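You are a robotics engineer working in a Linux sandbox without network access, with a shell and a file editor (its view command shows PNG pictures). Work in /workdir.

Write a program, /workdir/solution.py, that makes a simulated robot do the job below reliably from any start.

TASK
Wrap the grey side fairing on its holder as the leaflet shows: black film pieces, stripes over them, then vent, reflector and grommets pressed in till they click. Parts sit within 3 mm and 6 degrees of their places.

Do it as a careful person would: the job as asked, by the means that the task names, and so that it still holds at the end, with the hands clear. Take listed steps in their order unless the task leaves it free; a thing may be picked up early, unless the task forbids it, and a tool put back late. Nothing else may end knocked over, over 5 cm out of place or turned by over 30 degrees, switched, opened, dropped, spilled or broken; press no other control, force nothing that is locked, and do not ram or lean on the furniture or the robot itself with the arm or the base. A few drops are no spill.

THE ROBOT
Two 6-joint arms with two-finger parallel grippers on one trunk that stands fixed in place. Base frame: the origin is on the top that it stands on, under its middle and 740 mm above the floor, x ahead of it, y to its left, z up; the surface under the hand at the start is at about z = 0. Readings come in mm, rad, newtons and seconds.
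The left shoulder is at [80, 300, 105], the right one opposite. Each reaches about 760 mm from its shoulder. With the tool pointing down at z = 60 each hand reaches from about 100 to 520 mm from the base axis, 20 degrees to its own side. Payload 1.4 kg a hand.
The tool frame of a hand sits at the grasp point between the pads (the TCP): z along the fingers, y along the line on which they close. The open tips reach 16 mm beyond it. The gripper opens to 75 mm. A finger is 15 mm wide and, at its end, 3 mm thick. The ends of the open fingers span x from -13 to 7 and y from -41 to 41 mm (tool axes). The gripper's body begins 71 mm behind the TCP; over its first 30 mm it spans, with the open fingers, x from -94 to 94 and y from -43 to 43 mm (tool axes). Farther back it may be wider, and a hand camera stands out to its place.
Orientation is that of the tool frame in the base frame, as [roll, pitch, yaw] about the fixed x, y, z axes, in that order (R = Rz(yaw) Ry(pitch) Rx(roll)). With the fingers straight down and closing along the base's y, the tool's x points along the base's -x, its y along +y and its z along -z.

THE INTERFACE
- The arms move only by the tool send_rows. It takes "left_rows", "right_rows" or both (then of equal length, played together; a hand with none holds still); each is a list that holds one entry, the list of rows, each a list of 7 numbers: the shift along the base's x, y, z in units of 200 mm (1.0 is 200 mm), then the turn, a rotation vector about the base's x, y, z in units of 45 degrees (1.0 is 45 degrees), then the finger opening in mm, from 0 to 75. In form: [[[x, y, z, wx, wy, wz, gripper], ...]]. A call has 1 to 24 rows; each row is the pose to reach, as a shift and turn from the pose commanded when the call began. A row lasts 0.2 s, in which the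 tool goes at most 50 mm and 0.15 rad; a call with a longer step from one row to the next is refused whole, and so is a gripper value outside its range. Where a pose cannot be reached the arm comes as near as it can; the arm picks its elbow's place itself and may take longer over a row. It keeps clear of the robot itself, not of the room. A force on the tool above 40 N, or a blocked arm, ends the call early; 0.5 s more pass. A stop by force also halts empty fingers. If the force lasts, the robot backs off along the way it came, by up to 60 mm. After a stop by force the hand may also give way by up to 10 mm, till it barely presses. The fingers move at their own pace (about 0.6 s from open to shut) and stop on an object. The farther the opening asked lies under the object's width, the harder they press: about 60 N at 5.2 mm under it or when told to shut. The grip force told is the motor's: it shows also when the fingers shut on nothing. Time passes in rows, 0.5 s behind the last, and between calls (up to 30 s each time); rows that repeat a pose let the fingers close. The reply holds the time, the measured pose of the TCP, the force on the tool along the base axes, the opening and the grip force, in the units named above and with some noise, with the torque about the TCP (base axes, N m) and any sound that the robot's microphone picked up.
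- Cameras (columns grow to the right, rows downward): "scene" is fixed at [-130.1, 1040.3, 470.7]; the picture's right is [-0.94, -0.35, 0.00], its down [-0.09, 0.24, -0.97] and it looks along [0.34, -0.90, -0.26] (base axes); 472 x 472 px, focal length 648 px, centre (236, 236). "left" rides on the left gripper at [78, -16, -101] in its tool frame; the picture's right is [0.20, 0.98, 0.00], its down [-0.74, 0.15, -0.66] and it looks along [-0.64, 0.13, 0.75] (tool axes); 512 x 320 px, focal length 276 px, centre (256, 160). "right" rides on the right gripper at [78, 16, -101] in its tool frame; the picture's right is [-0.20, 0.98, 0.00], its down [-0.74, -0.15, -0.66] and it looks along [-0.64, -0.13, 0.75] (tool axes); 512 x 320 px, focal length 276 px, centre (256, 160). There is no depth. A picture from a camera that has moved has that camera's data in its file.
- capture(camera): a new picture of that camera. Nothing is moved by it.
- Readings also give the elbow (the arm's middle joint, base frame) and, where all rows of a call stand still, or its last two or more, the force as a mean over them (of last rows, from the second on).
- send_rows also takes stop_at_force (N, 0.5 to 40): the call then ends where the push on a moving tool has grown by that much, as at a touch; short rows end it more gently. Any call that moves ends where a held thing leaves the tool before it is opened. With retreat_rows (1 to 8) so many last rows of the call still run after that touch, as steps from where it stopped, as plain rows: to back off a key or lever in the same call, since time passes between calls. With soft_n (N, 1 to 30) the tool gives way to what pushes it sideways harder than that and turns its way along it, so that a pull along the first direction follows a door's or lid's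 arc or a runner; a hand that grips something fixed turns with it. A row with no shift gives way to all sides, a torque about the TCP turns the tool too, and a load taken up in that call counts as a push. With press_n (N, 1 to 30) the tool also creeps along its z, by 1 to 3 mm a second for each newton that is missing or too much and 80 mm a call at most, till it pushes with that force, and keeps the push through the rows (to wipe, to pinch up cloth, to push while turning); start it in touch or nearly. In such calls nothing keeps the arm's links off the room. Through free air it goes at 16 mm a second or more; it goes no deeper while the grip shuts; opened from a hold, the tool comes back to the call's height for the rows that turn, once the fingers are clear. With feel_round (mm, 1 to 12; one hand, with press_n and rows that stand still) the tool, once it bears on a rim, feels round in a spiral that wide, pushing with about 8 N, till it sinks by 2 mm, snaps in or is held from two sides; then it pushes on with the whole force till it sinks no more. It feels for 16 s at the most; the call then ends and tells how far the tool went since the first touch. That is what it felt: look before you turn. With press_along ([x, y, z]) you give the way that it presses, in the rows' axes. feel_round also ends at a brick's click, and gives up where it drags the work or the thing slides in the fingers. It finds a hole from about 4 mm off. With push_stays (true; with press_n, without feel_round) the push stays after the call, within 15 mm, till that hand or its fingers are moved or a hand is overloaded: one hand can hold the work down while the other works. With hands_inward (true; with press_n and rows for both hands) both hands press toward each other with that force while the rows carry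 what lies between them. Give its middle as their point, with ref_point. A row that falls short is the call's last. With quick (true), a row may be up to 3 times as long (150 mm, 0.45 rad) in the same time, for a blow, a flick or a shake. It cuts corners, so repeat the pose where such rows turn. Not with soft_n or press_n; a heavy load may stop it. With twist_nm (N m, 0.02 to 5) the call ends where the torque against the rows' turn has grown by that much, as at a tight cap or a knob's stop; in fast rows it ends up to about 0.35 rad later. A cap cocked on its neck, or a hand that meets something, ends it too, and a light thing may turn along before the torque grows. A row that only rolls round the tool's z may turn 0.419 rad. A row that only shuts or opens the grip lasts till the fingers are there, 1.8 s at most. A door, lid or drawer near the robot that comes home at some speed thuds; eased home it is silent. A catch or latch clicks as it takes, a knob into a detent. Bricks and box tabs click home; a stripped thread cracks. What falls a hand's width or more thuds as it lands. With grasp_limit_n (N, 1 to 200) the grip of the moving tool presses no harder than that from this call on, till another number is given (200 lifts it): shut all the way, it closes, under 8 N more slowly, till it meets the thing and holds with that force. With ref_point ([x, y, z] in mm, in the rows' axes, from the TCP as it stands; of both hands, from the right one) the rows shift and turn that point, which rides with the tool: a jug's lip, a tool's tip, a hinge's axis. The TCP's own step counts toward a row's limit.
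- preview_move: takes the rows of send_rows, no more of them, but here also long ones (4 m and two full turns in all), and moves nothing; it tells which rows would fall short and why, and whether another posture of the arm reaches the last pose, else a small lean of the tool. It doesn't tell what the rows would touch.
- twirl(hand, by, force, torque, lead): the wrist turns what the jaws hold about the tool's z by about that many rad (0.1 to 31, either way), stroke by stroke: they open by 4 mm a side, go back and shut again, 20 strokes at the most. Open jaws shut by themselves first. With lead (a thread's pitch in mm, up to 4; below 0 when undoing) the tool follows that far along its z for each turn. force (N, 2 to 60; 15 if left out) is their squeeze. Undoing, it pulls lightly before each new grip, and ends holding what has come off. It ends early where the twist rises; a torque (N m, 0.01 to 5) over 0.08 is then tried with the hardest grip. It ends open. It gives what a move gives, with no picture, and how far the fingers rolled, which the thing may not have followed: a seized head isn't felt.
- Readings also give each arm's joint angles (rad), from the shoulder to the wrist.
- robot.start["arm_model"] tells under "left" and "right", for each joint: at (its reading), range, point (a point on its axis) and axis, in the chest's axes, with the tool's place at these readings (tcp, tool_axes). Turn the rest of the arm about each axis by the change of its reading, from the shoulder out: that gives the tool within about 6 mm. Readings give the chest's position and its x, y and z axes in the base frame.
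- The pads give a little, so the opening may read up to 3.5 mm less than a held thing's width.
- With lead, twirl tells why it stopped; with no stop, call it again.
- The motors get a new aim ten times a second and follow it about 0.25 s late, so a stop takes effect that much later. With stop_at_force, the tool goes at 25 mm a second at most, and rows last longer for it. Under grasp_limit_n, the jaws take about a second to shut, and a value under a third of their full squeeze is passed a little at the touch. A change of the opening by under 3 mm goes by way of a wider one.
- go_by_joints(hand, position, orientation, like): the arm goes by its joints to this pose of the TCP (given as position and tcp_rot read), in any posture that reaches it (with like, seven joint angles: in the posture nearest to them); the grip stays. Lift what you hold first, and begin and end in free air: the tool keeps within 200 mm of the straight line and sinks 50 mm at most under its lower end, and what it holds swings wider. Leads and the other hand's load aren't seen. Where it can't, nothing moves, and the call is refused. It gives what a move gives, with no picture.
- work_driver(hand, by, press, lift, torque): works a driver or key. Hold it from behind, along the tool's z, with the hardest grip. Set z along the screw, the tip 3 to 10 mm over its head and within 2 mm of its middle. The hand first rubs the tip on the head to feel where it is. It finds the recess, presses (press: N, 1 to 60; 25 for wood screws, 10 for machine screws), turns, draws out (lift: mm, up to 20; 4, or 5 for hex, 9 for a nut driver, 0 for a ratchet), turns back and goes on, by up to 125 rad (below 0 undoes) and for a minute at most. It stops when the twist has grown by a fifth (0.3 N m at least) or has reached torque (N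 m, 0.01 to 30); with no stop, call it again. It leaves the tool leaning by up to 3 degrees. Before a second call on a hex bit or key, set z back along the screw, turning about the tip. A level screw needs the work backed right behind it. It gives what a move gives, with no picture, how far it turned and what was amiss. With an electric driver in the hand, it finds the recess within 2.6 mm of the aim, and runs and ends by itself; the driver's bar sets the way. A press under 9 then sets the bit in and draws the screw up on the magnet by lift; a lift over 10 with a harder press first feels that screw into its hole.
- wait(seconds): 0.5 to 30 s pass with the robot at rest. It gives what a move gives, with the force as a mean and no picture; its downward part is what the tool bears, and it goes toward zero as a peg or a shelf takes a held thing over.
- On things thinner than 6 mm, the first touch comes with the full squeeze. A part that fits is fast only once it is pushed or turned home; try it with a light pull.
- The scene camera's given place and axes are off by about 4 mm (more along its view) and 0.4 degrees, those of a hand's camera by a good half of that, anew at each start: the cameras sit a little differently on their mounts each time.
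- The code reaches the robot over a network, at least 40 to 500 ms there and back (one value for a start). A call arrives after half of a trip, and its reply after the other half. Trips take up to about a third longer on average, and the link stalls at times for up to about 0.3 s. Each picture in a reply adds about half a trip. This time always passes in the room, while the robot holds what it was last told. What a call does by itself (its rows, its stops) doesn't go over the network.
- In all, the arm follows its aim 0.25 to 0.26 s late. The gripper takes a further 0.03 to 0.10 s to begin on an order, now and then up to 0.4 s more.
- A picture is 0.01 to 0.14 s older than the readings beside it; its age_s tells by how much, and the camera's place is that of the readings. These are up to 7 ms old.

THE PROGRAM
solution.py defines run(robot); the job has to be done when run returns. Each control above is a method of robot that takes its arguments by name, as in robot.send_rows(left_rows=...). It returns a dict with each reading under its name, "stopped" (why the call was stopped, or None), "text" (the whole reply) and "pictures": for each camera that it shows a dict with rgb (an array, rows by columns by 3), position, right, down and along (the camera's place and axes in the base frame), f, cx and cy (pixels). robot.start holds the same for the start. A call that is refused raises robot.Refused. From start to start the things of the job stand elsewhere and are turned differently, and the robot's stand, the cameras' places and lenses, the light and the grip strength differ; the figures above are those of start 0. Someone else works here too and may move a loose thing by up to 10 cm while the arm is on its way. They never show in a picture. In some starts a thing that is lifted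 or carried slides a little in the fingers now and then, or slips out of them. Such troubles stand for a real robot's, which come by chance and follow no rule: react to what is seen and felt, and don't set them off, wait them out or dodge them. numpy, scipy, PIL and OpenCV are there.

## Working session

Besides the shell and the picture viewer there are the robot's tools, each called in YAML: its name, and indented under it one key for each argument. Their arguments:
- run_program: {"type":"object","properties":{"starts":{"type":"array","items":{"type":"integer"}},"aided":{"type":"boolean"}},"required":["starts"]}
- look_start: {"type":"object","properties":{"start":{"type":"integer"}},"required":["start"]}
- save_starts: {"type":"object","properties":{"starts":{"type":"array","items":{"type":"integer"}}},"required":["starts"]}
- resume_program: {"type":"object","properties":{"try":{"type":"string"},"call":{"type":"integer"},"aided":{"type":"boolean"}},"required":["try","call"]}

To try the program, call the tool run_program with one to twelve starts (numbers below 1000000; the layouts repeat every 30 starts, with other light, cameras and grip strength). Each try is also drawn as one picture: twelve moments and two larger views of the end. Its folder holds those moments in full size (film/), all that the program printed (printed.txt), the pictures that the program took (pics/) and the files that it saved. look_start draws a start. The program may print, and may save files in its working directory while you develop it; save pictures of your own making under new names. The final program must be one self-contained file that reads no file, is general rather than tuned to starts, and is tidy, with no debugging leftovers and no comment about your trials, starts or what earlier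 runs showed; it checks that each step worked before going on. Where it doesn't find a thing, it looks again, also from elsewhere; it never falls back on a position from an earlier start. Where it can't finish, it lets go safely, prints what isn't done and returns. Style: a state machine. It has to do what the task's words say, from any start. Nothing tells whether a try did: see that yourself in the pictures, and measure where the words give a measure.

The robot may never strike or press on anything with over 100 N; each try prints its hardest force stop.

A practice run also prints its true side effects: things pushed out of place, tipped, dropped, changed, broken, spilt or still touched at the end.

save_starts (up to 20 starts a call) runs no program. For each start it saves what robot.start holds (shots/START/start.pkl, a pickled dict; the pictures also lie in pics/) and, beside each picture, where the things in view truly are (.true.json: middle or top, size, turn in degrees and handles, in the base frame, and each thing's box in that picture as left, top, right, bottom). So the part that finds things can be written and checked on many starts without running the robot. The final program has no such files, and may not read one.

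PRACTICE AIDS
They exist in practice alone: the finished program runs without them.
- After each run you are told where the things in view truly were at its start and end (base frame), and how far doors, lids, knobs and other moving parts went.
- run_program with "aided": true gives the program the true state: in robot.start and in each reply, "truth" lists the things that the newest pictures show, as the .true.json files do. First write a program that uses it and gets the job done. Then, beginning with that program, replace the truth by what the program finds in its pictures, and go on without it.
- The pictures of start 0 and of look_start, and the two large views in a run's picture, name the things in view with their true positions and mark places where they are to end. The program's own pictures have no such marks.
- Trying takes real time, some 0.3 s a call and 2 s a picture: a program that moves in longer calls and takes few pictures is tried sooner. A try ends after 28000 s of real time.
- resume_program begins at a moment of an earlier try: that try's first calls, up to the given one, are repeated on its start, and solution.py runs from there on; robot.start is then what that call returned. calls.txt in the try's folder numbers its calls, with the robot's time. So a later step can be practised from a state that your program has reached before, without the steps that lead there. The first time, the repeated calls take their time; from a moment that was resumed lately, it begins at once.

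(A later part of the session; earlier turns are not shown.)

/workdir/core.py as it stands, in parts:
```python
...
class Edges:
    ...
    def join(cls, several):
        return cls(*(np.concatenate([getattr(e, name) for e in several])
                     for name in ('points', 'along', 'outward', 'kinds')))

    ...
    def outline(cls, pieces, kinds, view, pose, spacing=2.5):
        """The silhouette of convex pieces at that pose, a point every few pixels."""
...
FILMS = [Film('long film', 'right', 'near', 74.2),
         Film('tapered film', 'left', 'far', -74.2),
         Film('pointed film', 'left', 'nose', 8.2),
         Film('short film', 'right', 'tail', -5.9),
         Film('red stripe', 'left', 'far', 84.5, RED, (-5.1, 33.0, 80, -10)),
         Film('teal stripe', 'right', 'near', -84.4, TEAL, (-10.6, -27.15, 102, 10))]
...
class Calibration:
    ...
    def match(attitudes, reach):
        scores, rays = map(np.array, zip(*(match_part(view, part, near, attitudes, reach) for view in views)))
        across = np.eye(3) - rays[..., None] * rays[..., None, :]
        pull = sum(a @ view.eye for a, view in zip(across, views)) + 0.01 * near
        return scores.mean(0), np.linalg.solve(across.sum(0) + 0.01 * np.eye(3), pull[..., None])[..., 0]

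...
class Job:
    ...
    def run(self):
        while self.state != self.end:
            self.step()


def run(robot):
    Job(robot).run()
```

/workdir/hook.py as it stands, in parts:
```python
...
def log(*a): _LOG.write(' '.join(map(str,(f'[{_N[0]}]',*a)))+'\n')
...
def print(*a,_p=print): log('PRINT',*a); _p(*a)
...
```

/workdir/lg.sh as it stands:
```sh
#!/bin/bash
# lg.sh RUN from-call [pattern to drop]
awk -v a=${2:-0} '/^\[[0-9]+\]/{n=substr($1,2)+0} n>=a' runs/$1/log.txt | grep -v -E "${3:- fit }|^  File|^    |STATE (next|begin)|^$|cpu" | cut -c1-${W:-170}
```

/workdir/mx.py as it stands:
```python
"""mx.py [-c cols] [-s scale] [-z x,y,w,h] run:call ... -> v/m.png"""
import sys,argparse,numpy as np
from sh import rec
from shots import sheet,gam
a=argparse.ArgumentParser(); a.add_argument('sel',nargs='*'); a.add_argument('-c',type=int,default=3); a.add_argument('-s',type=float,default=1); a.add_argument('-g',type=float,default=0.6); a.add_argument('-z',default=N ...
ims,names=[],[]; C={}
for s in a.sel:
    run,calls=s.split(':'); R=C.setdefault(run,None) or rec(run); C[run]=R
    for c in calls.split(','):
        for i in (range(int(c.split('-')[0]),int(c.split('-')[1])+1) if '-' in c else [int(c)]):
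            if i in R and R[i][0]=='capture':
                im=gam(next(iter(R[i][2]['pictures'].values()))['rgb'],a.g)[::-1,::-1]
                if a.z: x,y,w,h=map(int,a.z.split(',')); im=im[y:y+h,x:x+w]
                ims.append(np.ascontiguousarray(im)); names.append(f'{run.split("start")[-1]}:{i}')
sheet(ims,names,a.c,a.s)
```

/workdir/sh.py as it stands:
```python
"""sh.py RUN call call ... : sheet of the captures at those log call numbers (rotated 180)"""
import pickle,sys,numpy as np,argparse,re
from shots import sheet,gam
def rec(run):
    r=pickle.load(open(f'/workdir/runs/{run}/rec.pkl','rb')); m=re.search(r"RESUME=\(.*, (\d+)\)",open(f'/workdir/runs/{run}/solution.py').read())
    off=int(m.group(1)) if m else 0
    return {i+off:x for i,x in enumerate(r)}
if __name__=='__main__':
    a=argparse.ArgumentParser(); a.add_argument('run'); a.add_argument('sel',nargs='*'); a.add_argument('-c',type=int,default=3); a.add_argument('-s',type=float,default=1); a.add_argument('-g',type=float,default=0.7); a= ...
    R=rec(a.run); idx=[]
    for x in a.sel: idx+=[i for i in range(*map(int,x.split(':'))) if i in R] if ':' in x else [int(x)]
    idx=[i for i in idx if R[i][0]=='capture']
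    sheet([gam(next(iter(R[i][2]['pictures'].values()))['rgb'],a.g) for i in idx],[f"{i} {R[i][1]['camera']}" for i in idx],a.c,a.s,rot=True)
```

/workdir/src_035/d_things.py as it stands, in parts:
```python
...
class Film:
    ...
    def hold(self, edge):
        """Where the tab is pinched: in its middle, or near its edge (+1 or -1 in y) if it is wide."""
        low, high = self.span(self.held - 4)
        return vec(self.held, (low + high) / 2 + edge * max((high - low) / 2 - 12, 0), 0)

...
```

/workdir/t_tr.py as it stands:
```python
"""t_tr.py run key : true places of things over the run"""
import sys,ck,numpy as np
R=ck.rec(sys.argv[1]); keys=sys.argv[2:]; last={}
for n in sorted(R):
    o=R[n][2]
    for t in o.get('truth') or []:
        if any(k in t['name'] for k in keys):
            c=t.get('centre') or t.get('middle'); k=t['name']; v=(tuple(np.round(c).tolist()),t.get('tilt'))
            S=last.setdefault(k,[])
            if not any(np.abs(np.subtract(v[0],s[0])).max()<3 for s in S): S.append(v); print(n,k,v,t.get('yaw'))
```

```bash
cd /workdir && python3 t_tr.py 063_start1049 short | tail -22; grep -n -A32 "STATE peel short" runs/063_start1049/log.txt | grep -v " fit " | cut -c1-160
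```

```text
0 short black film piece ((374.0, -446.0, 70.0), 0) -169.0
281 short black film piece ((374.0, -446.0, 73.0), 0) -169.0
288 short black film piece ((379.0, -446.0, 89.0), 21) -163.0
290 short black film piece ((382.0, -446.0, 91.0), 21) -169.0
292 short black film piece ((387.0, -445.0, 97.0), 20) -169.0
293 short black film piece ((390.0, -444.0, 99.0), 20) -169.0
294 short black film piece ((395.0, -443.0, 105.0), 20) -169.0
295 short black film piece ((405.0, -442.0, 118.0), 21) -169.0
296 short black film piece ((413.0, -440.0, 148.0), 20) -169.0
297 short black film piece ((408.0, -440.0, 135.0), 47) -168.0
298 short black film piece ((399.0, -441.0, 130.0), 81) -156.0
300 short black film piece ((323.0, -226.0, 67.0), 72) -88.0
302 short black film piece ((321.0, -227.0, 47.0), 107) 86.0
305 short black film piece ((320.0, -224.0, 48.0), 95) 73.0
311 short black film piece ((319.0, -222.0, 65.0), 72) -83.0
312 short black film piece ((318.0, -211.0, 70.0), 37) -87.0
314 short black film piece ((321.0, -211.0, 54.0), 9) -88.0
317 short black film piece ((322.0, -205.0, 55.0), 7) -86.0
327 short black film piece ((323.0, -212.0, 51.0), 13) -89.0
329 short black film piece ((321.0, -211.0, 45.0), 8) -89.0
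339 short black film piece ((321.0, -215.0, 36.0), 10) -89.0
166:[285] STATE peel short film t 616.4
167-[288] rock_loose True lag 0.8
168-[299] lags [11, 0, 0, 0, 0, 1, 0, 0, 2]
169-[299] STATE carry short film t 631.3
171-[301] STATE land short film t 635.5
173-[304] measure FAILED
175-[306] measure FAILED
177-[308] measure FAILED
179-[310] measure FAILED
180-[310] PRINT Trouble: the short film is not to be seen on the fairing
181-[310] STATE lift short film t 651.3
182-[313] STATE land short film t 656.3
184-[316] meas S0.35 r0 tip  -6.4  -0.6 tab  -6.2   0.5  -0.7 hd -2.0 sl 24 off [0. 0. 0.] skew -15 F
186-[318] meas S0.35 r1 tip   1.8  -0.5 tab   1.1  -2.4   0.2 hd  2.8 sl 25 off [ 6.4 -1.6  0.4] skew -13 F
188-[320] meas S0.00 r2 tip   0.6   1.6 tab   1.0   2.3  -0.1 hd -1.0 sl 10 off [4.5 2.1 0.3] skew -16 F
190-[322] meas S0.00 r3 tip   1.6   2.7 tab   0.7   1.2  -1.1 hd  1.4 sl 10 off [4.1 0.2 0.4] skew -15 F
192-[324] meas S0.00 r4 tip  -0.0   1.3 tab  -0.5   0.9  -1.3 hd -0.0 sl  9 off [ 3.1 -0.1  0.9] skew -17 F
194-[326] meas S0.00 r5 tip  -0.2   0.9 tab  -0.5   0.2   0.1 hd  0.5 sl 12 off [ 3.1 -0.9  1.6] skew -17 F
196-[328] meas S-0.53 r5 tip  -0.2  -0.0 tab  -0.4  -0.9   0.7 hd  0.6 sl  7 off [ 3.1 -0.9  1.6] skew -17 F
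198-[330] meas S-1.00 r5 tip  -0.1   1.0 tab  -0.3   0.4  -0.2 hd  0.4 sl -1 off [ 3.3 -0.5  1.2] skew -17 F
```

```bash
cd /workdir && for k in long tapered pointed short red teal; do echo $k; grep -h "FINAL $k" runs/063_*/log.txt | sed 's/.*deg//; s/corner.*//' | tr -d '\n'; echo; done; cat x_short.py; cat x_mix.py; cat src/g_cell.py
```

```text
long
 [-0.68 -0.46  0.08]  [ 0.6  -0.73 -0.33]  [ 0.9   1.18 -0.51]  [ 0.44  1.29 -0.09]  [ 0.58 -0.18  0.3 ]  [-1.8  -0.34 -0.5 ]  [-0.67  0.15 -0.43]  [-0.16  0.11 -0.81]  [ 0.75  0.27 -0.46]  [-0.28  0.15 -0.29]  [-0.05 -0.47 -0.89]  [ 0.05  0.64 -0.71] 
tapered
 [-0.56 -1.84  0.35]  [-0.48 -0.49  0.25]  [ 0.47 -0.29  0.63]  [ 0.14 -0.63  0.84]  [0.14 0.87 1.86]  [ 1.5  -1.5  -0.05]  [ 1.19 -1.06 -0.15]  [-0.09 -0.45  0.07]  [ 0.41 -1.43  1.01]  [ 0.05 -1.49 -0.38]  [ 0.54 -0.75  0.19]  [ 2.01 -0.59  0.97] 
pointed
 [0.32 0.47 0.79]  [ 0.65 -0.18 -0.16]  [ 0.36 -0.23 -0.09]  [ 0.51 -0.08 -0.13]  [ 0.43 -0.66  0.3 ]  [ 0.35 -0.8   0.23]  [ 1.74  1.88 -1.36]  [ 1.13  0.19 -0.42]  [ 0.1  -0.36  0.94]  [0.57 0.05 0.53]  [0.43 0.03 0.87]  [1.02 0.66 0.48] 
short
 [-0.61  0.42  0.89]  [-0.82 -0.13  0.9 ]  [-1.26  0.27  0.3 ]  [ 0.16 -0.27  0.76]  [-0.04  0.24  0.5 ]  [-1.69  0.9   2.34]  [-1.71  0.45  1.88]  [-0.7  -0.94  0.43]  [-0.55 -0.47  0.99]  [-3.24  0.11  2.25]  [0.32 0.74 0.76] 
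red
 [-0.36  0.77  0.35]  [-0.12  0.43 -0.3 ]  [-0.86  0.81 -0.16]  [-0.46 -0.21 -0.22]  [ 0.22 -1.02 -0.23]  [ 0.15 -0.01  0.1 ]  [-1.22  0.1  -0.87]  [-1.58  0.64 -0.38]  [-2.06  1.34 -0.62]  [0.14 0.06 0.11]  [-0.52 -1.09 -0.38]  [-0.94  0.75  0.  ] 
teal
 [-0.34 -0.25 -0.  ]  [-0.13  0.98  0.1 ]  [ 0.07 -0.23  0.19]  [-0.12  0.05 -0.08]  [-0.22 -1.07 -0.71]  [-0.46 -0.79  0.17]  [ 0.4   0.53 -0.05]  [0.54 0.64 0.08]  [ 0.39 -0.69 -0.46]  [-0.2  -0.17  0.29]  [-0.17  0.26 -0.41]  [-0.64 -0.18 -0.57] 
@dev
def run(robot):
    job=make_job(robot); w=job.work; arm=w.holder; f=w.film
    f.joints=np.linspace(-.5,.5,4)*f.length; f.held=-18.5; f.hinge=f.joints[1]-f.held; f.free=f.length/2-f.held
    w.pitches[0]=deg(35)
    job.step(); t=w.tools()[0]; B=w.cell.blocks[arm.hand]; t0=arm.tool
    def say(what):
        log(what,'at',(place(arm.tool)-place(t0))@B[:3,:3],'lag',arm.lag()@B[:3,:3],'turn',np.degrees(rotvec(arm.tool@inv(t0)))@B[:3,:3]); return (place(arm.tool)-place(t0))[2]>4.5
    c=shift(place(t))@frame(np.zeros(3),B[:3,0],Z)
    for s in STEPS:
        arm.glide(c@nudge(vec(*s)*(1,1,1,deg(1),deg(1),deg(1)))@inv(c)@t,pace=6,in_air=False,rest=1)
        if say(s): break
    arm.snap(); arm.glide(shift(B[:3,:3]@vec(25,0,40))@t,pace=6,rest=1); arm.snap()
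STEPS=[(4,0,9,r,0,0) for r in (0,-3,-6,-9,-12,6,-12,12,-16)]
@dev
def run(robot):
    global SLANT,TRAIL,SPACING,IN_GRIP
    job=make_job(robot); v=variant()
    if v%2==0:
        job.queue=job.queue[6:]
        if v%4==2: IN_GRIP=()
        ins=PartWork.insert
        def insert(s):
            s.arm.heard=''; rnd=np.random.default_rng(len(job.queue)+v)
            for k in range(10 if len(job.queue)>1 else 0):
                s.probe(np.r_[rnd.uniform(-2.5,2.5,2),0])
                if s.arm.heard: s.let_go(s.opening(s.grasp)-6); return s.check
                s.arm.push(0*Z,1); s.arm.glide(shift((s.part.depth+3)*Z)@s.goal@s.grasp,pace=4)
            s.in_hand(s.arm.snap())
            return ins(s)
        PartWork.insert=insert
    else:
        job.queue=job.queue[:6]; SPACING=22
        SLANT,TRAIL={1:(20,0.08),3:(0,0.0),5:(20,0.16)}[v]
        al=FilmWork.align
        def align(s):
            r=al(s)
            if r==s.tack and s.landings<4: s.lift(); s.holder.glide(s.tools()[HANGING],pace=6,rest=4); return s.land
            return r
        FilmWork.align=align
    drive(job,lambda n,p: job.cell.arms['left'].reply['t']>650)
# ------------------------------------------------------------------------- the bench as a whole

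class Cell:
    """The robot at its bench, and what it knows of the things there."""

    def __init__(self, robot):
        self.bench = Bench()
        self.arms = {hand: Arm(robot, hand, self.bench) for hand in SIDE}
        left, right = self.arms.values()
        left.other, right.other = right, left
        self.calibration = Calibration([left, right])
        self.blocks = {}
        self.done, self.faults = {}, []
        self.search = Search(self)

    @property
    def fairing(self):
        return self.calibration.fairing

    def park(self, arm):
        side = SIDE[arm.hand]
        ahead, x, y, z = grid([0.55, 0.75], [330, 290, 370], [380, 440, 320], [210, 250, 290])
        tools = frame(np.c_[x, side * y, z], -X, np.c_[ahead, 0 * x + 0.15 * side, 0 * x - 0.82])
        tool = arm.choose(tools, np.arange(len(tools), dtype=float), 15)
        if tool is None:
            raise Trouble(f'the {arm.hand} arm finds no place to wait')
        if norm(place(tool) - place(arm.tool)) > 10:
            arm.travel(tool)

    def sight_fairing(self, arm, view, search=False):
        """Fits the fairing in the view and calibrates with it; gives the fit or None."""
        fit = None if self.fairing is None else fit_fairing(view, self.fairing, self.done)
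        if fit is None and search:
            fit = spot_fairing(view, (100, -420), (520, 320))
        if fit is not None:
            self.calibration.add(arm, view, fit)
            self.bench.set_fairing(self.fairing)
        return fit

    def find_fairing(self, arm):
        for y in (-50, -190, 90, -50):
            guess = shift([300, y, 0]) @ turn(Z, deg(-90)) if self.fairing is None else self.fairing
            view = arm.look_at(apply(guess, RIM + 2 * Z), 390, vec(0.45, -0.3 * SIDE[arm.hand] + y / 1000, -0.85),
                               AJAR)
            if view is not None and self.sight_fairing(arm, view, search=True):
                return
        raise Trouble('the fairing is not to be seen')

    def calibrate(self, arm):
        """Finds the camera's true mount from the fingers, and the arm's errors from views of the fairing."""
        side = SIDE[arm.hand]
        views = [arm.view_of(arm.robot.start['pictures'][arm.hand])]
        views[0].opening = arm.robot.start[arm.hand + '_opening']
        self.find_fairing(arm)
        for toward, wrist in (((0.5, -0.3, -0.8), (0, 0)), ((0.1, -0.5, -0.85), (-0.4, 0.8)),
                              ((0.6, -0.1, -0.8), (0.6, -0.2)), ((0.7, -0.55, -0.5), (0, -1.2)),
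                              ((0.2, -0.8, -0.55), (-0.6, 1.5)), ((0.5, -0.6, -0.6), (-0.7, -0.4)),
                              ((0.3, -0.2, -0.9), (0.3, 0.6)), ((0.6, -0.4, -0.7), (0.3, -0.7))):
            view = arm.look_at(apply(self.fairing, RIM + 2 * Z), 280, vec(*toward) * (1, side, 1), AJAR,
                               wrist=side * vec(*wrist), stiffness=1.5)
            if view is not None and self.sight_fairing(arm, view, search=True):
                views.append(view)
        if len(views) < 5:
            raise Trouble(f'the {arm.hand} camera sees the fairing too badly')
        for view in views:
            view.camera = arm.told_mount
            view.covered[:] = 0
        fit = Fit(views, finger_edges, np.eye(4), (2, 2, 2, 1e-4, 1e-4, 1e-4), (9, 6, 4, 2, 2))
        arm.mount = inv(fit.pose) @ arm.told_mount
        for _ in range(3):
            self.calibration.improve()
        self.bench.set_fairing(self.fairing)

    def films_on(self, hand):
        return [film for film in FILMS if film.hand == hand and film.name not in self.done]

    def set_block(self, hand, pose):
        self.blocks[hand] = pose
        self.bench.set_block(hand, pose)

    def find_block(self, arm):
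        """Looks for the arm's liner block; gives the view, and the block's pose as fitted in it."""
        side = SIDE[arm.hand]
        around = self.blocks.get(arm.hand, shift(place(self.fairing) + (115, 320 * side, 0)))
        for aside, toward in (((0, 0, 0), (0.5, 0, -0.85)), ((-70, -60 * side, 0), (0.3, -0.2 * side, -0.9)),
                              ((0, 90 * side, 0), (0.6, 0.1 * side, -0.8))):
            view = arm.look_at(apply(around, LINER + 3 * Z) + aside, 300, vec(*toward))
            fit = view and spot_block(view, self.films_on(arm.hand), place(around) - 220, place(around) + 220)
            if fit:
                middle = apply(fit.pose, 70 * Z)
                self.set_block(arm.hand, frame(middle * (1, 1, 0), fit.pose[:3, 0], Z))
                return view, fit.pose
        raise Trouble(f'the {arm.hand} liner block is not to be seen')


class Survey:
    """The states that calibrate the arms and find the fairing and the liner blocks."""
    name = 'survey of the bench'

    def __init__(self, cell):
        self.cell, self.arms = cell, list(cell.arms.values())

    def recovery(self, state):
        return state

    def give_up(self, state):
        """Nothing is held yet."""

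    def begin(self):
        """Raises both hands over whatever may stand on the bench."""
        for arm in self.arms:
            up = shift((190 - arm.tcp[2, 3]) * Z) @ arm.tool
            outward = unit(np.cross(Z, place(up) - shoulder(arm.hand)))
            arm.glide(frame(place(up), up[:3, 0], apply(turn(outward, deg(-20)), -Z)))
        return self.calibrate

    def calibrate(self):
        self.cell.park(self.arms[0].other)
        self.cell.calibrate(self.arms[0])
        del self.arms[0]
        return self.calibrate if self.arms else self.find_blocks

    def find_blocks(self):
        cell = self.cell
        for arm in cell.arms.values():
            if arm.hand not in cell.blocks:
                cell.park(arm.other)
                cell.find_block(arm)
        del cell.bench.solids['unknown']
        return None
```

```bash
cd /workdir && python3 - <<'E'
import re,subprocess
sel=[]
for s in (1023,1046,1029,1047,1041,1045):
    L=open(f'runs/063_start{s}/log.txt').read()
    a=int(re.search(r'\[(\d+)\] STATE peel short',L).group(1)); b=int(re.search(r'\[(\d+)\] STATE carry short',L).group(1))
    sel.append(f'063_start{s}:{a},{b}')
subprocess.run(['python3','mx.py','-c','4','-s','2.0','-z','160,130,190,190']+sel)
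E
```

```text
(no output)
```

View /workdir/v/m.png

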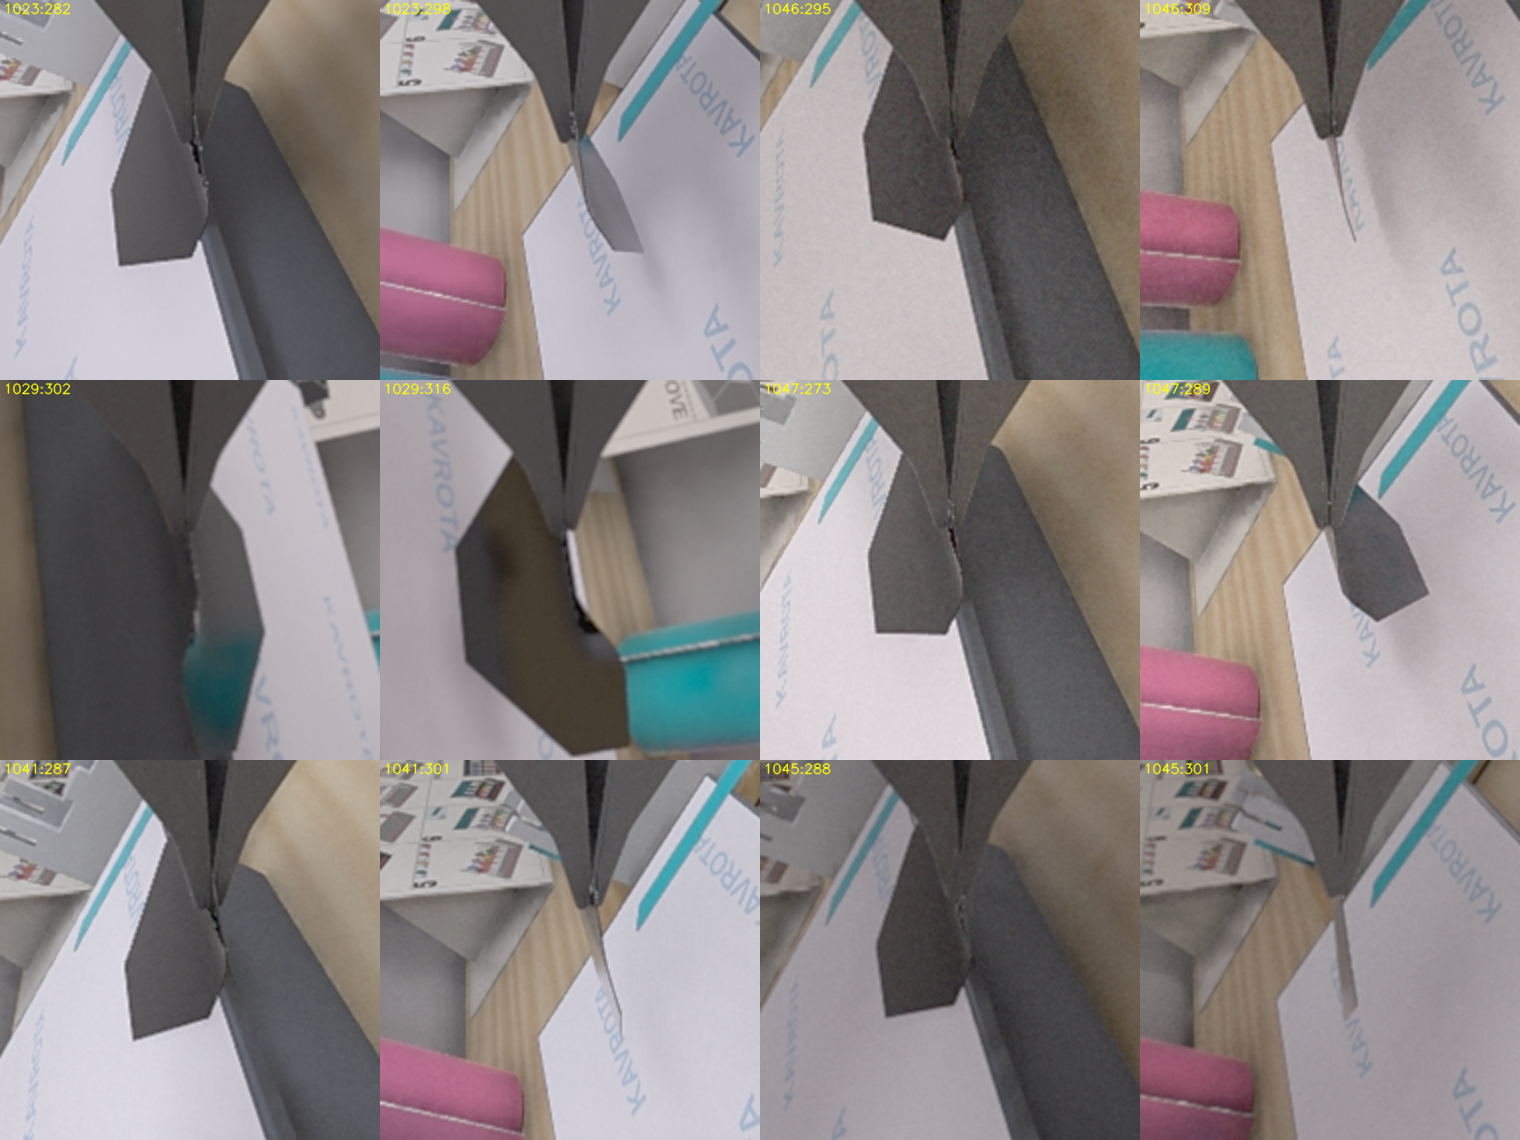

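```bash
cd /workdir && python3 - <<'E'
import re,glob
for d in sorted(glob.glob('runs/063_*')):
    L=open(d+'/log.txt').read().split('\n'); out=[]
    for i,l in enumerate(L):
        m=re.match(r'\[\d+\] STATE land (\w+)',l)
        if m:
            x=[y for y in L[i:i+6] if 'meas S' in y]
            out.append(m.group(1)[:5]+' '+(' '.join(x[0].split('tab')[1].split()[:1]) if x else '?'))
    sb=[l for i,l in enumerate(L) if 'see_block' in l]
    print(d[9:],' | '.join(out))
import core
for f in core.FILMS: print(f.name,'%.1f'%f.length,(f.joints-f.joints[0]).round(1),'held %.1f'%(f.held-f.joints[0]),f.hold.round(1),f.broad)
print(core.FILMS[3].outline.round(1))
E
cat x_film.py x_all.py; grep -h "plan short" runs/063_*/log.txt | cut -c1-170
```

```text
start1022 long -4.0 | taper -4.5 | point -3.8 | short -2.3 | red -0.2 | teal -2.6
start1023 long -4.8 | taper -0.9 | point -2.3 | short -3.3 | red 0.0 | teal -1.7
start1027 long -3.4 | taper -0.2 | point -1.4 | short 0.2 | red 3.9 | teal -3.0
start1028 long -2.7 | taper -3.0 | point -4.0 | short -1.2 | red -1.7 | teal -0.4
start1029 long -3.7 | taper 3.0 | point -1.4 | short -10.7 | short 1.5 | red 2.4 | teal -2.7
start1033 long -2.7 | taper -1.6 | point -3.4 | short -4.8 | red -0.5 | teal -3.2
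start1041 long -3.9 | taper -0.8 | point -4.2 | short -3.4 | red 1.5 | teal -4.7
start1043 long -2.7 | taper -0.4 | point -3.6 | short -4.5 | red 1.4 | teal -5.0
start1045 long -2.2 | taper -3.6 | point -2.0 | short 6.7 | red -3.1 | teal -0.7
start1046 long -2.3 | taper -4.1 | point -3.3 | short -2.1 | red -2.3 | teal -4.1
start1047 long -3.4 | taper -2.7 | point -2.9 | short -2.5 | red 0.6 | teal -5.8
start1049 long -4.8 | taper -4.1 | point -4.7 | short ? | short -6.2 | red 0.5 | teal -2.1
long film 165.9 [  0.   23.7  47.4  71.1  94.8 118.5 142.2 165.9] held 14.0 [-68.9   2.    0. ] False
tapered film 156.5 [  0.   22.4  44.7  67.1  89.4 111.8 134.1 156.5] held 12.9 [-65.4  -4.6   0. ] False
pointed film 75.6 [ 0.  25.2 50.4 75.6] held 14.0 [-23.8   6.5   0. ] True
short film 61.4 [ 0.  20.5 40.9 61.4] held 11.0 [-19.7  17.    0. ] True
red stripe 80.0 [ 0.  26.7 53.3 80. ] held 14.0 [-26.   0.   0.] False
teal stripe 102.0 [  0.   25.5  51.   76.5 102. ] held 14.0 [-37.   0.   0.] False
[[ 30.7  16.4   0. ]
 [ -0.7  40.4   0. ]
 [-30.7  25.5   0. ]
 [-20.4 -38.3   0. ]
 [ -3.3 -40.4   0. ]
 [ 30.7 -15.8   0. ]]

@dev
def run(robot):
    global SPACING
    job=make_job(robot); v=variant()%3
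    SPACING=18
    if not RESUME: job.queue[1:]=[job.queue[i+1] for i in ((0,5,3),(1,4,2),(2,3,0))[v]]
    drive(job)
LIMITS[:]=[100,2200]
@dev
def run(robot): drive(make_job(robot))
[276] plan short film pitch [35. 35. 35. 35. 35. 40. 40. 40.] roll [0. 0. 0. 0. 0. 0. 0. 0.] skew -20 side 1 angle 70
[274] plan short film pitch [35. 35. 35. 35. 35. 40. 40. 40.] roll [0. 0. 0. 0. 0. 0. 0. 0.] skew -20 side 1 angle 70
[287] plan short film pitch [35. 35. 35. 35. 40. 40. 45. 45.] roll [0. 0. 0. 0. 0. 0. 0. 0.] skew -25 side 1 angle 70
[287] plan short film pitch [35. 35. 35. 35. 35. 40. 40. 40.] roll [0. 0. 0. 0. 0. 0. 0. 0.] skew -20 side 1 angle 70
[293] plan short film pitch [35. 35. 35. 35. 40. 45. 45. 50.] roll [0. 0. 0. 0. 0. 0. 0. 0.] skew -20 side -1 angle 70
[266] plan short film pitch [35. 35. 35. 35. 40. 55. 60. 60.] roll [0. 0. 0. 0. 0. 0. 0. 0.] skew -10 side 1 angle 70
[278] plan short film pitch [35. 35. 35. 35. 35. 40. 45. 45.] roll [0. 0. 0. 0. 0. 0. 0. 0.] skew -25 side 1 angle 70
[277] plan short film pitch [35. 35. 35. 35. 35. 40. 45. 45.] roll [0. 0. 0. 0. 0. 0. 0. 0.] skew -20 side 1 angle 70
[278] plan short film pitch [35. 35. 35. 35. 40. 40. 40. 40.] roll [0. 0. 0. 0. 0. 0. 0. 0.] skew -20 side 1 angle 70
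[285] plan short film pitch [35. 35. 35. 35. 40. 45. 55. 55.] roll [0. 0. 0. 0. 0. 0. 0. 0.] skew -5 side 1 angle 70
[263] plan short film pitch [35. 35. 35. 35. 35. 40. 40. 40.] roll [0. 0. 0. 0. 0. 0. 0. 0.] skew -15 side 1 angle 70
[271] plan short film pitch [35. 35. 35. 35. 35. 40. 45. 45.] roll [0. 0. 0. 0. 0. 0. 0. 0.] skew -35 side 1 angle 70
[275] plan short film pitch [35. 35. 35. 35. 40. 50. 60. 60.] roll [0. 0. 0. 0. 0. 0. 0. 0.] skew -15 side 1 angle 70
```

```bash
cd /workdir && W=230 ./lg.sh 063_start1046 $(grep -m1 "STATE begin vent" runs/063_start1046/log.txt | sed 's/\[//; s/\].*//') " fit |scan" | head -90; python3 t_tr.py 063_start1046 vent
```

```text
[471] FINAL teal stripe x y deg [-0.2  -0.17  0.29] corner 1.2 col [ 0.9  0.9  0.9 -1.4 -1.4 -1.4 -1.3 -1.3 -1.2]
[486] examine vent [436. -19.  11.] ('vent', array([434.1, -20.3,  13.1]), 'tilt 1')
[486] STATE approach vent t 1039.0
[486] plan vent right vent cost 9.1 lean -10 roll 0 op 38 pick z [-0.03  0.17 -0.99] x [ 0.07 -0.98 -0.17] place z [-0.    0.17 -0.98] x [ 0.   -0.98 -0.17] [326.  29.  42.]
[489] locate [2.3 3.6 0.3] True 
[489] STATE take vent t 1046.9
[492] locate [-1.  -1.4 -0.2] False 
[494] locate [ 1.5 -0.9  0.1] False 
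[496] locate [-2.   0.8 -0.2] True 
[498] PRINT Trouble: the vent is not in the fingers
[498] STATE look_again vent t 1059.1
[505] examine vent [434. -20.  16.] ('vent', array([433.5, -22.5,  14.6]), 'tilt 5')
[505] STATE approach vent t 1076.3
[505] plan vent left vent cost 4.0 lean -10 roll 0 op 38 pick z [-0.02 -0.26 -0.97] x [-0.02  0.97 -0.25] place z [ 0.   -0.17 -0.98] x [-0.    0.98 -0.17] [326.  29.  42.]
[509] locate [ 7.7 -0.3 -0. ] False 
[511] locate [-0. -0. -0.] False 
[511] STATE take vent t 1092.8
[514] locate [ 1.6 -3.9  0.3] True 
[516] locate [-3.4  3.1 -0.5] False 
[518] locate [ 1.3 -0.3  0.1] False 
[520] PRINT Trouble: the vent is not in the fingers
[520] STATE look_again vent t 1105.6
[528] examine vent [434. -22.  17.] None
[537]   ! send_rows ['left_rows'] heard: thud
[671] examine vent [ 477. -215.   11.] None
[820] examine vent [424. 293.  11.] None
[967] examine vent [ 173. -275.   11.] None
[975] examine vent [479. 113.  11.] None
[976] examine vent [ 476. -214.   11.] None
[976] PRINT Trouble: no loose vent is to be seen
[976] STATE give_up  t 2245.8
[976] STATE finish  t 2245.8
[976] PRINT Amiss: the vent is not done; the reflector is not done; the grommet is not done; the grommet is not done; the grommet is not done
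0 black vent grille ((427.0, -18.0, 11.0), 59) -90.0
497 black vent grille ((424.0, -18.0, 12.0), 89) -86.0
498 black vent grille ((427.0, -20.0, 40.0), 90) -86.0
520 black vent grille ((426.0, -10.0, 40.0), 93) -87.0
521 black vent grille ((332.0, 378.0, 200.0), 103) -4.0
537 black vent grille ((330.0, 358.0, 80.0), 180) -13.0
```

```bash
cd /workdir && cat src/f_find.py | sed -n 120,232p; python3 - <<'E'
from sh import rec
R=rec('063_start1046')
for c in (496,497,498,518,519,520): o=R[c][2]; print(c,R[c][0],o.get('right_opening'),o.get('left_opening'),o.get('right_gripper_force'),o.get('left_gripper_force'))
R=rec('063_start1041')
E
python3 mx.py -c 3 -s 1 063_start1046:480-528; grep -n -B12 -A3 "not in the fingers" runs/063_start1041/log.txt | grep -v " fit \|scan" | cut -c1-200;  python3 t_tr.py 063_start1041 vent
```

```text
    if count < 20 or share < 0.55 or len(inside) < 4:
        return None
    return shape if film_coloured(film, *view.colours(view.project(inside))).mean() > 0.7 else None


def part_colours(view):
    """For each pixel, how much it looks like black plastic, and how much like the reflector's lens."""
    light, warm, red = view.colours()
    return (step_up(-light, -0.5, 0.14) * step_up(-warm, -0.33, 0.14),
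            step_up(warm, 0.88, 0.2) * step_up(-red / np.maximum(warm, 0.1), -0.615, 0.04))


def spot_parts(view):
    """Blobs that may be loose parts: for each its place, its kind and how unlike that kind it is."""
    spots = []
    black, orange = part_colours(view)
    blocked = cv2.dilate(view.covered, np.ones((3, 3)), borderValue=1)
    for mask, kinds in ((black, ((VENT, 70, 30), (GROMMET, 22, 19))), (orange, ((REFLECTOR, 23, 20),))):
        mask = cv2.morphologyEx(((mask > 0.5) & (view.covered == 0)).astype(np.uint8), cv2.MORPH_OPEN, np.ones((3, 3)))
        for outline in cv2.findContours(mask, cv2.RETR_EXTERNAL, cv2.CHAIN_APPROX_NONE)[0]:
            centre, size, _ = cv2.minAreaRect(outline)
            point = view.on_level(vec(*centre) + 0.5, 11)
            size = (np.sort(size)[::-1] + 1) * view.depth(point) / view.focal
            doubt, kind = min(((abs(np.log(size / usual)).sum(), kind) for kind, *usual in kinds), key=lambda k: k[0])
            doubt += 0.25 * blocked[outline[:, 0, 1], outline[:, 0, 0]].any()
            if doubt < 1.1 and view.depth(point) < 520:
                spots.append((point, kind, doubt))
    return spots


def match_part(view, part, near, attitudes, reach):
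    """For each attitude of the part: how well it matches within reach of a point, and on which ray."""
    scale = 1.2 * view.focal / view.depth(near)
    half, wander = int(part.radius / 1.2) + 4, int(reach / 1.2)
    cells = np.arange(-half - wander, half + wander + 1)
    centre = view.project(near)
    black, orange = part_colours(view)
    evidence = (2 * np.dstack([black, orange, np.maximum(black, orange * part.lens)]) - 1) * (view.covered == 0)[..., None]
    evidence[[0, -1]] = evidence[:, [0, -1]] = 0
    patch = sample(evidence.astype(np.float32), centre + scale * np.dstack(np.meshgrid(cells, cells)))
    scores, rays = [], []
    for attitude in attitudes:
        pose, drawing = shift(near) @ attitude @ shift(-part.middle), np.zeros((6 * half + 3,) * 2 + (3,), np.float32)
        paints = [(piece, (1, 0, 0)) for piece in part.pieces]
        if part.lens:
            paints = (paints[:-1] + [(part.pieces[-1], (0, 1, 0))])[::1 if apply(inv(pose), view.eye)[2] > 0 else -1]
        for piece, paint in paints:
            fill(drawing, 3 * ((view.project(apply(pose, piece)) - centre) / scale + half + 0.5), paint)
        kernel = cv2.resize(drawing, None, fx=1 / 3, fy=1 / 3, interpolation=cv2.INTER_AREA)
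        inside = kernel.sum(-1)
        kernel[..., 2] = inside - cv2.dilate(inside, np.ones((3, 3)), iterations=3)
        _, score, _, spot = cv2.minMaxLoc(cv2.matchTemplate(patch, kernel / abs(kernel).sum(), cv2.TM_CCORR))
        scores.append(score)
        rays.append(view.ray(centre + scale * (vec(*spot) - wander)))
    return np.array(scores), np.array(rays)


def fit_jointly(views, part, pose, tilt):
    """Fits the part in views whose cameras may each be a little off."""
    views = [copy.copy(view) for view in views]
    for _ in range(2):
        for view in views:
            alone = Fit([view], part.edges, pose, (4, 4, 4, 1e-4, 1e-4, 1e-4), (8, 5, 3))
            view.camera = shift(place(pose) - place(alone.pose)) @ view.camera
        fit = Fit(views, part.edges, pose, (2, 2, 2, tilt, tilt, 0.1), (4, 3, 2))
        pose = fit.pose
    return fit


def recognise(views, part, near):
    """How well such a part near a point explains views from different directions, and its pose or None."""
    def match(attitudes, reach):
        scores, rays = map(np.array, zip(*(match_part(view, part, near, attitudes, reach) for view in views)))
        across = np.eye(3) - rays[..., None] * rays[..., None, :]
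        pull = sum(a @ view.eye for a, view in zip(across, views)) + 0.01 * near
        return scores.mean(0), np.linalg.solve(across.sum(0) + 0.01 * np.eye(3), pull[..., None])[..., 0]

    scores, middles = match(part.attitudes[::3], 24)
    near = middles[scores.argmax()]
    scores, middles = match(part.attitudes, 8)
    upright = part.attitudes[:, 2, 2] > 0.99
    best = (0.55, 0, None)
    for k in [*np.argsort(-scores * upright)[:1 + 2 * (not part.round)], *np.argsort(-scores * ~upright)[:5]]:
        if scores[k] > 0.45:
            pose = shift(middles[k]) @ part.attitudes[k] @ shift(-part.middle)
            fit = fit_jointly(views, part, pose, 0.02 if upright[k] else 0.15)
            best = max(best, (fit.share + 0.06 * upright[k], fit.share + scores[k], fit.pose), key=lambda b: b[0])
    return best[1:]


def locate_part(view, part, guess, spread):
    """The pose of a part that lies within some spread (base axes) of the guess, and whether its edges fit.

    The pose is None if the part is not there. The size of a blurred outline tells little of its
    distance, so only the direction to it is used.
    """
    shown, middle = view.shows(apply(guess, part.points)).mean(), apply(guess, part.middle)

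    def placed(pose, ray):
        across = np.eye(3) - np.outer(ray, ray)
        step = spread * np.linalg.lstsq(across * spread, across @ (view.eye - middle), rcond=1e-6)[0]
        return shift(middle + step - apply(pose, part.middle)) @ pose

    (score,), (ray,) = match_part(view, part, middle, [shift(-place(guess)) @ guess], 4 + 2 * spread[0])
    if score < 0.3 * shown:
        return None, False
    pose = placed(guess, ray)
    fit = Fit([view], part.edges, pose, (2, 2, 2, 0.004, 0.004, 0.004 if part.round else 0.06), (5, 4, 3, 2))
    if fit.found < 12 or fit.share < 0.55:
        return pose, False
    return placed(fit.pose, unit(apply(fit.pose, part.middle) - view.eye)), True


496 capture None None None None
497 send_rows 1.9 75.0 25.6 0.0
498 send_rows 1.9 75.0 29.8 0.0
518 capture None None None None
519 send_rows 75.0 2.0 0.0 29.2
520 send_rows 75.0 2.0 0.1 29.1
350-[494]   ! send_rows ['left_rows'] left hand out of reach, approached as far as the arm can: row 1 (row 1: joint 4 at its end (1 is at the shoulder); short by 7.0 mm and 0.035 rad)
352-[495] locate [1.3 0.2 0. ] True 
354-[497] locate [ 4.3 -1.9  0.5] True 
355-[497] STATE take vent t 1081.6
357-[500] locate [-2.2  0.8 -0.5] True 
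359-[502] locate [ 0.7 -0.7  0.1] True 
361-[504] locate [-0.4  0.3 -0.1] True 
362:[506] PRINT Trouble: the vent is not in the fingers
363-[506] STATE look_again vent t 1094.9
364-[506] STATE begin vent t 1094.9
--
429-[513] examine vent [459.  13.  26.] ('vent', array([453.9,  19.5,   7.3]), 'tilt 2')
430-[513] STATE approach vent t 1109.7
431-[513] plan vent left vent cost 20.7 lean -10 roll 0 op 38 pick z [ 0.03 -0.16 -0.99] x [ 0.    0.99 -0.16] place z [ 0.   -0.17 -0.98] x [-0.    0.98 -0.17] [301. -67.  42.]
432-[516] STATE take vent t 1121.6
433-[520]   ! send_rows ['left_rows'] stopped in row 2 (left hand): the held thing left the tool; the commanded pose is now the measured one
434:[522] PRINT Trouble: the vent is not in the fingers
435-[522] STATE look_again vent t 1130.6
436-[522] STATE begin vent t 1130.6
0 black vent grille ((475.0, 15.0, 19.0), 0) -90.0
520 black vent grille ((473.0, -22.0, 19.0), 0) -90.0
542 black vent grille ((471.0, -28.0, 52.0), 1) -90.0
544 black vent grille ((319.0, -63.0, 80.0), 2) -90.0
546 black vent grille ((314.0, -78.0, 55.0), 1) -89.0
547 black vent grille ((314.0, -78.0, 51.0), 1) -90.0
549 black vent grille ((319.0, -84.0, 53.0), 16) -90.0
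550 black vent grille ((319.0, -80.0, 50.0), 3) -90.0
551 black vent grille ((321.0, -66.0, 51.0), 12) -90.0
552 black vent grille ((321.0, -69.0, 45.0), 0) -90.0
637 black vent grille ((321.0, -71.0, 49.0), 2) -90.0
```

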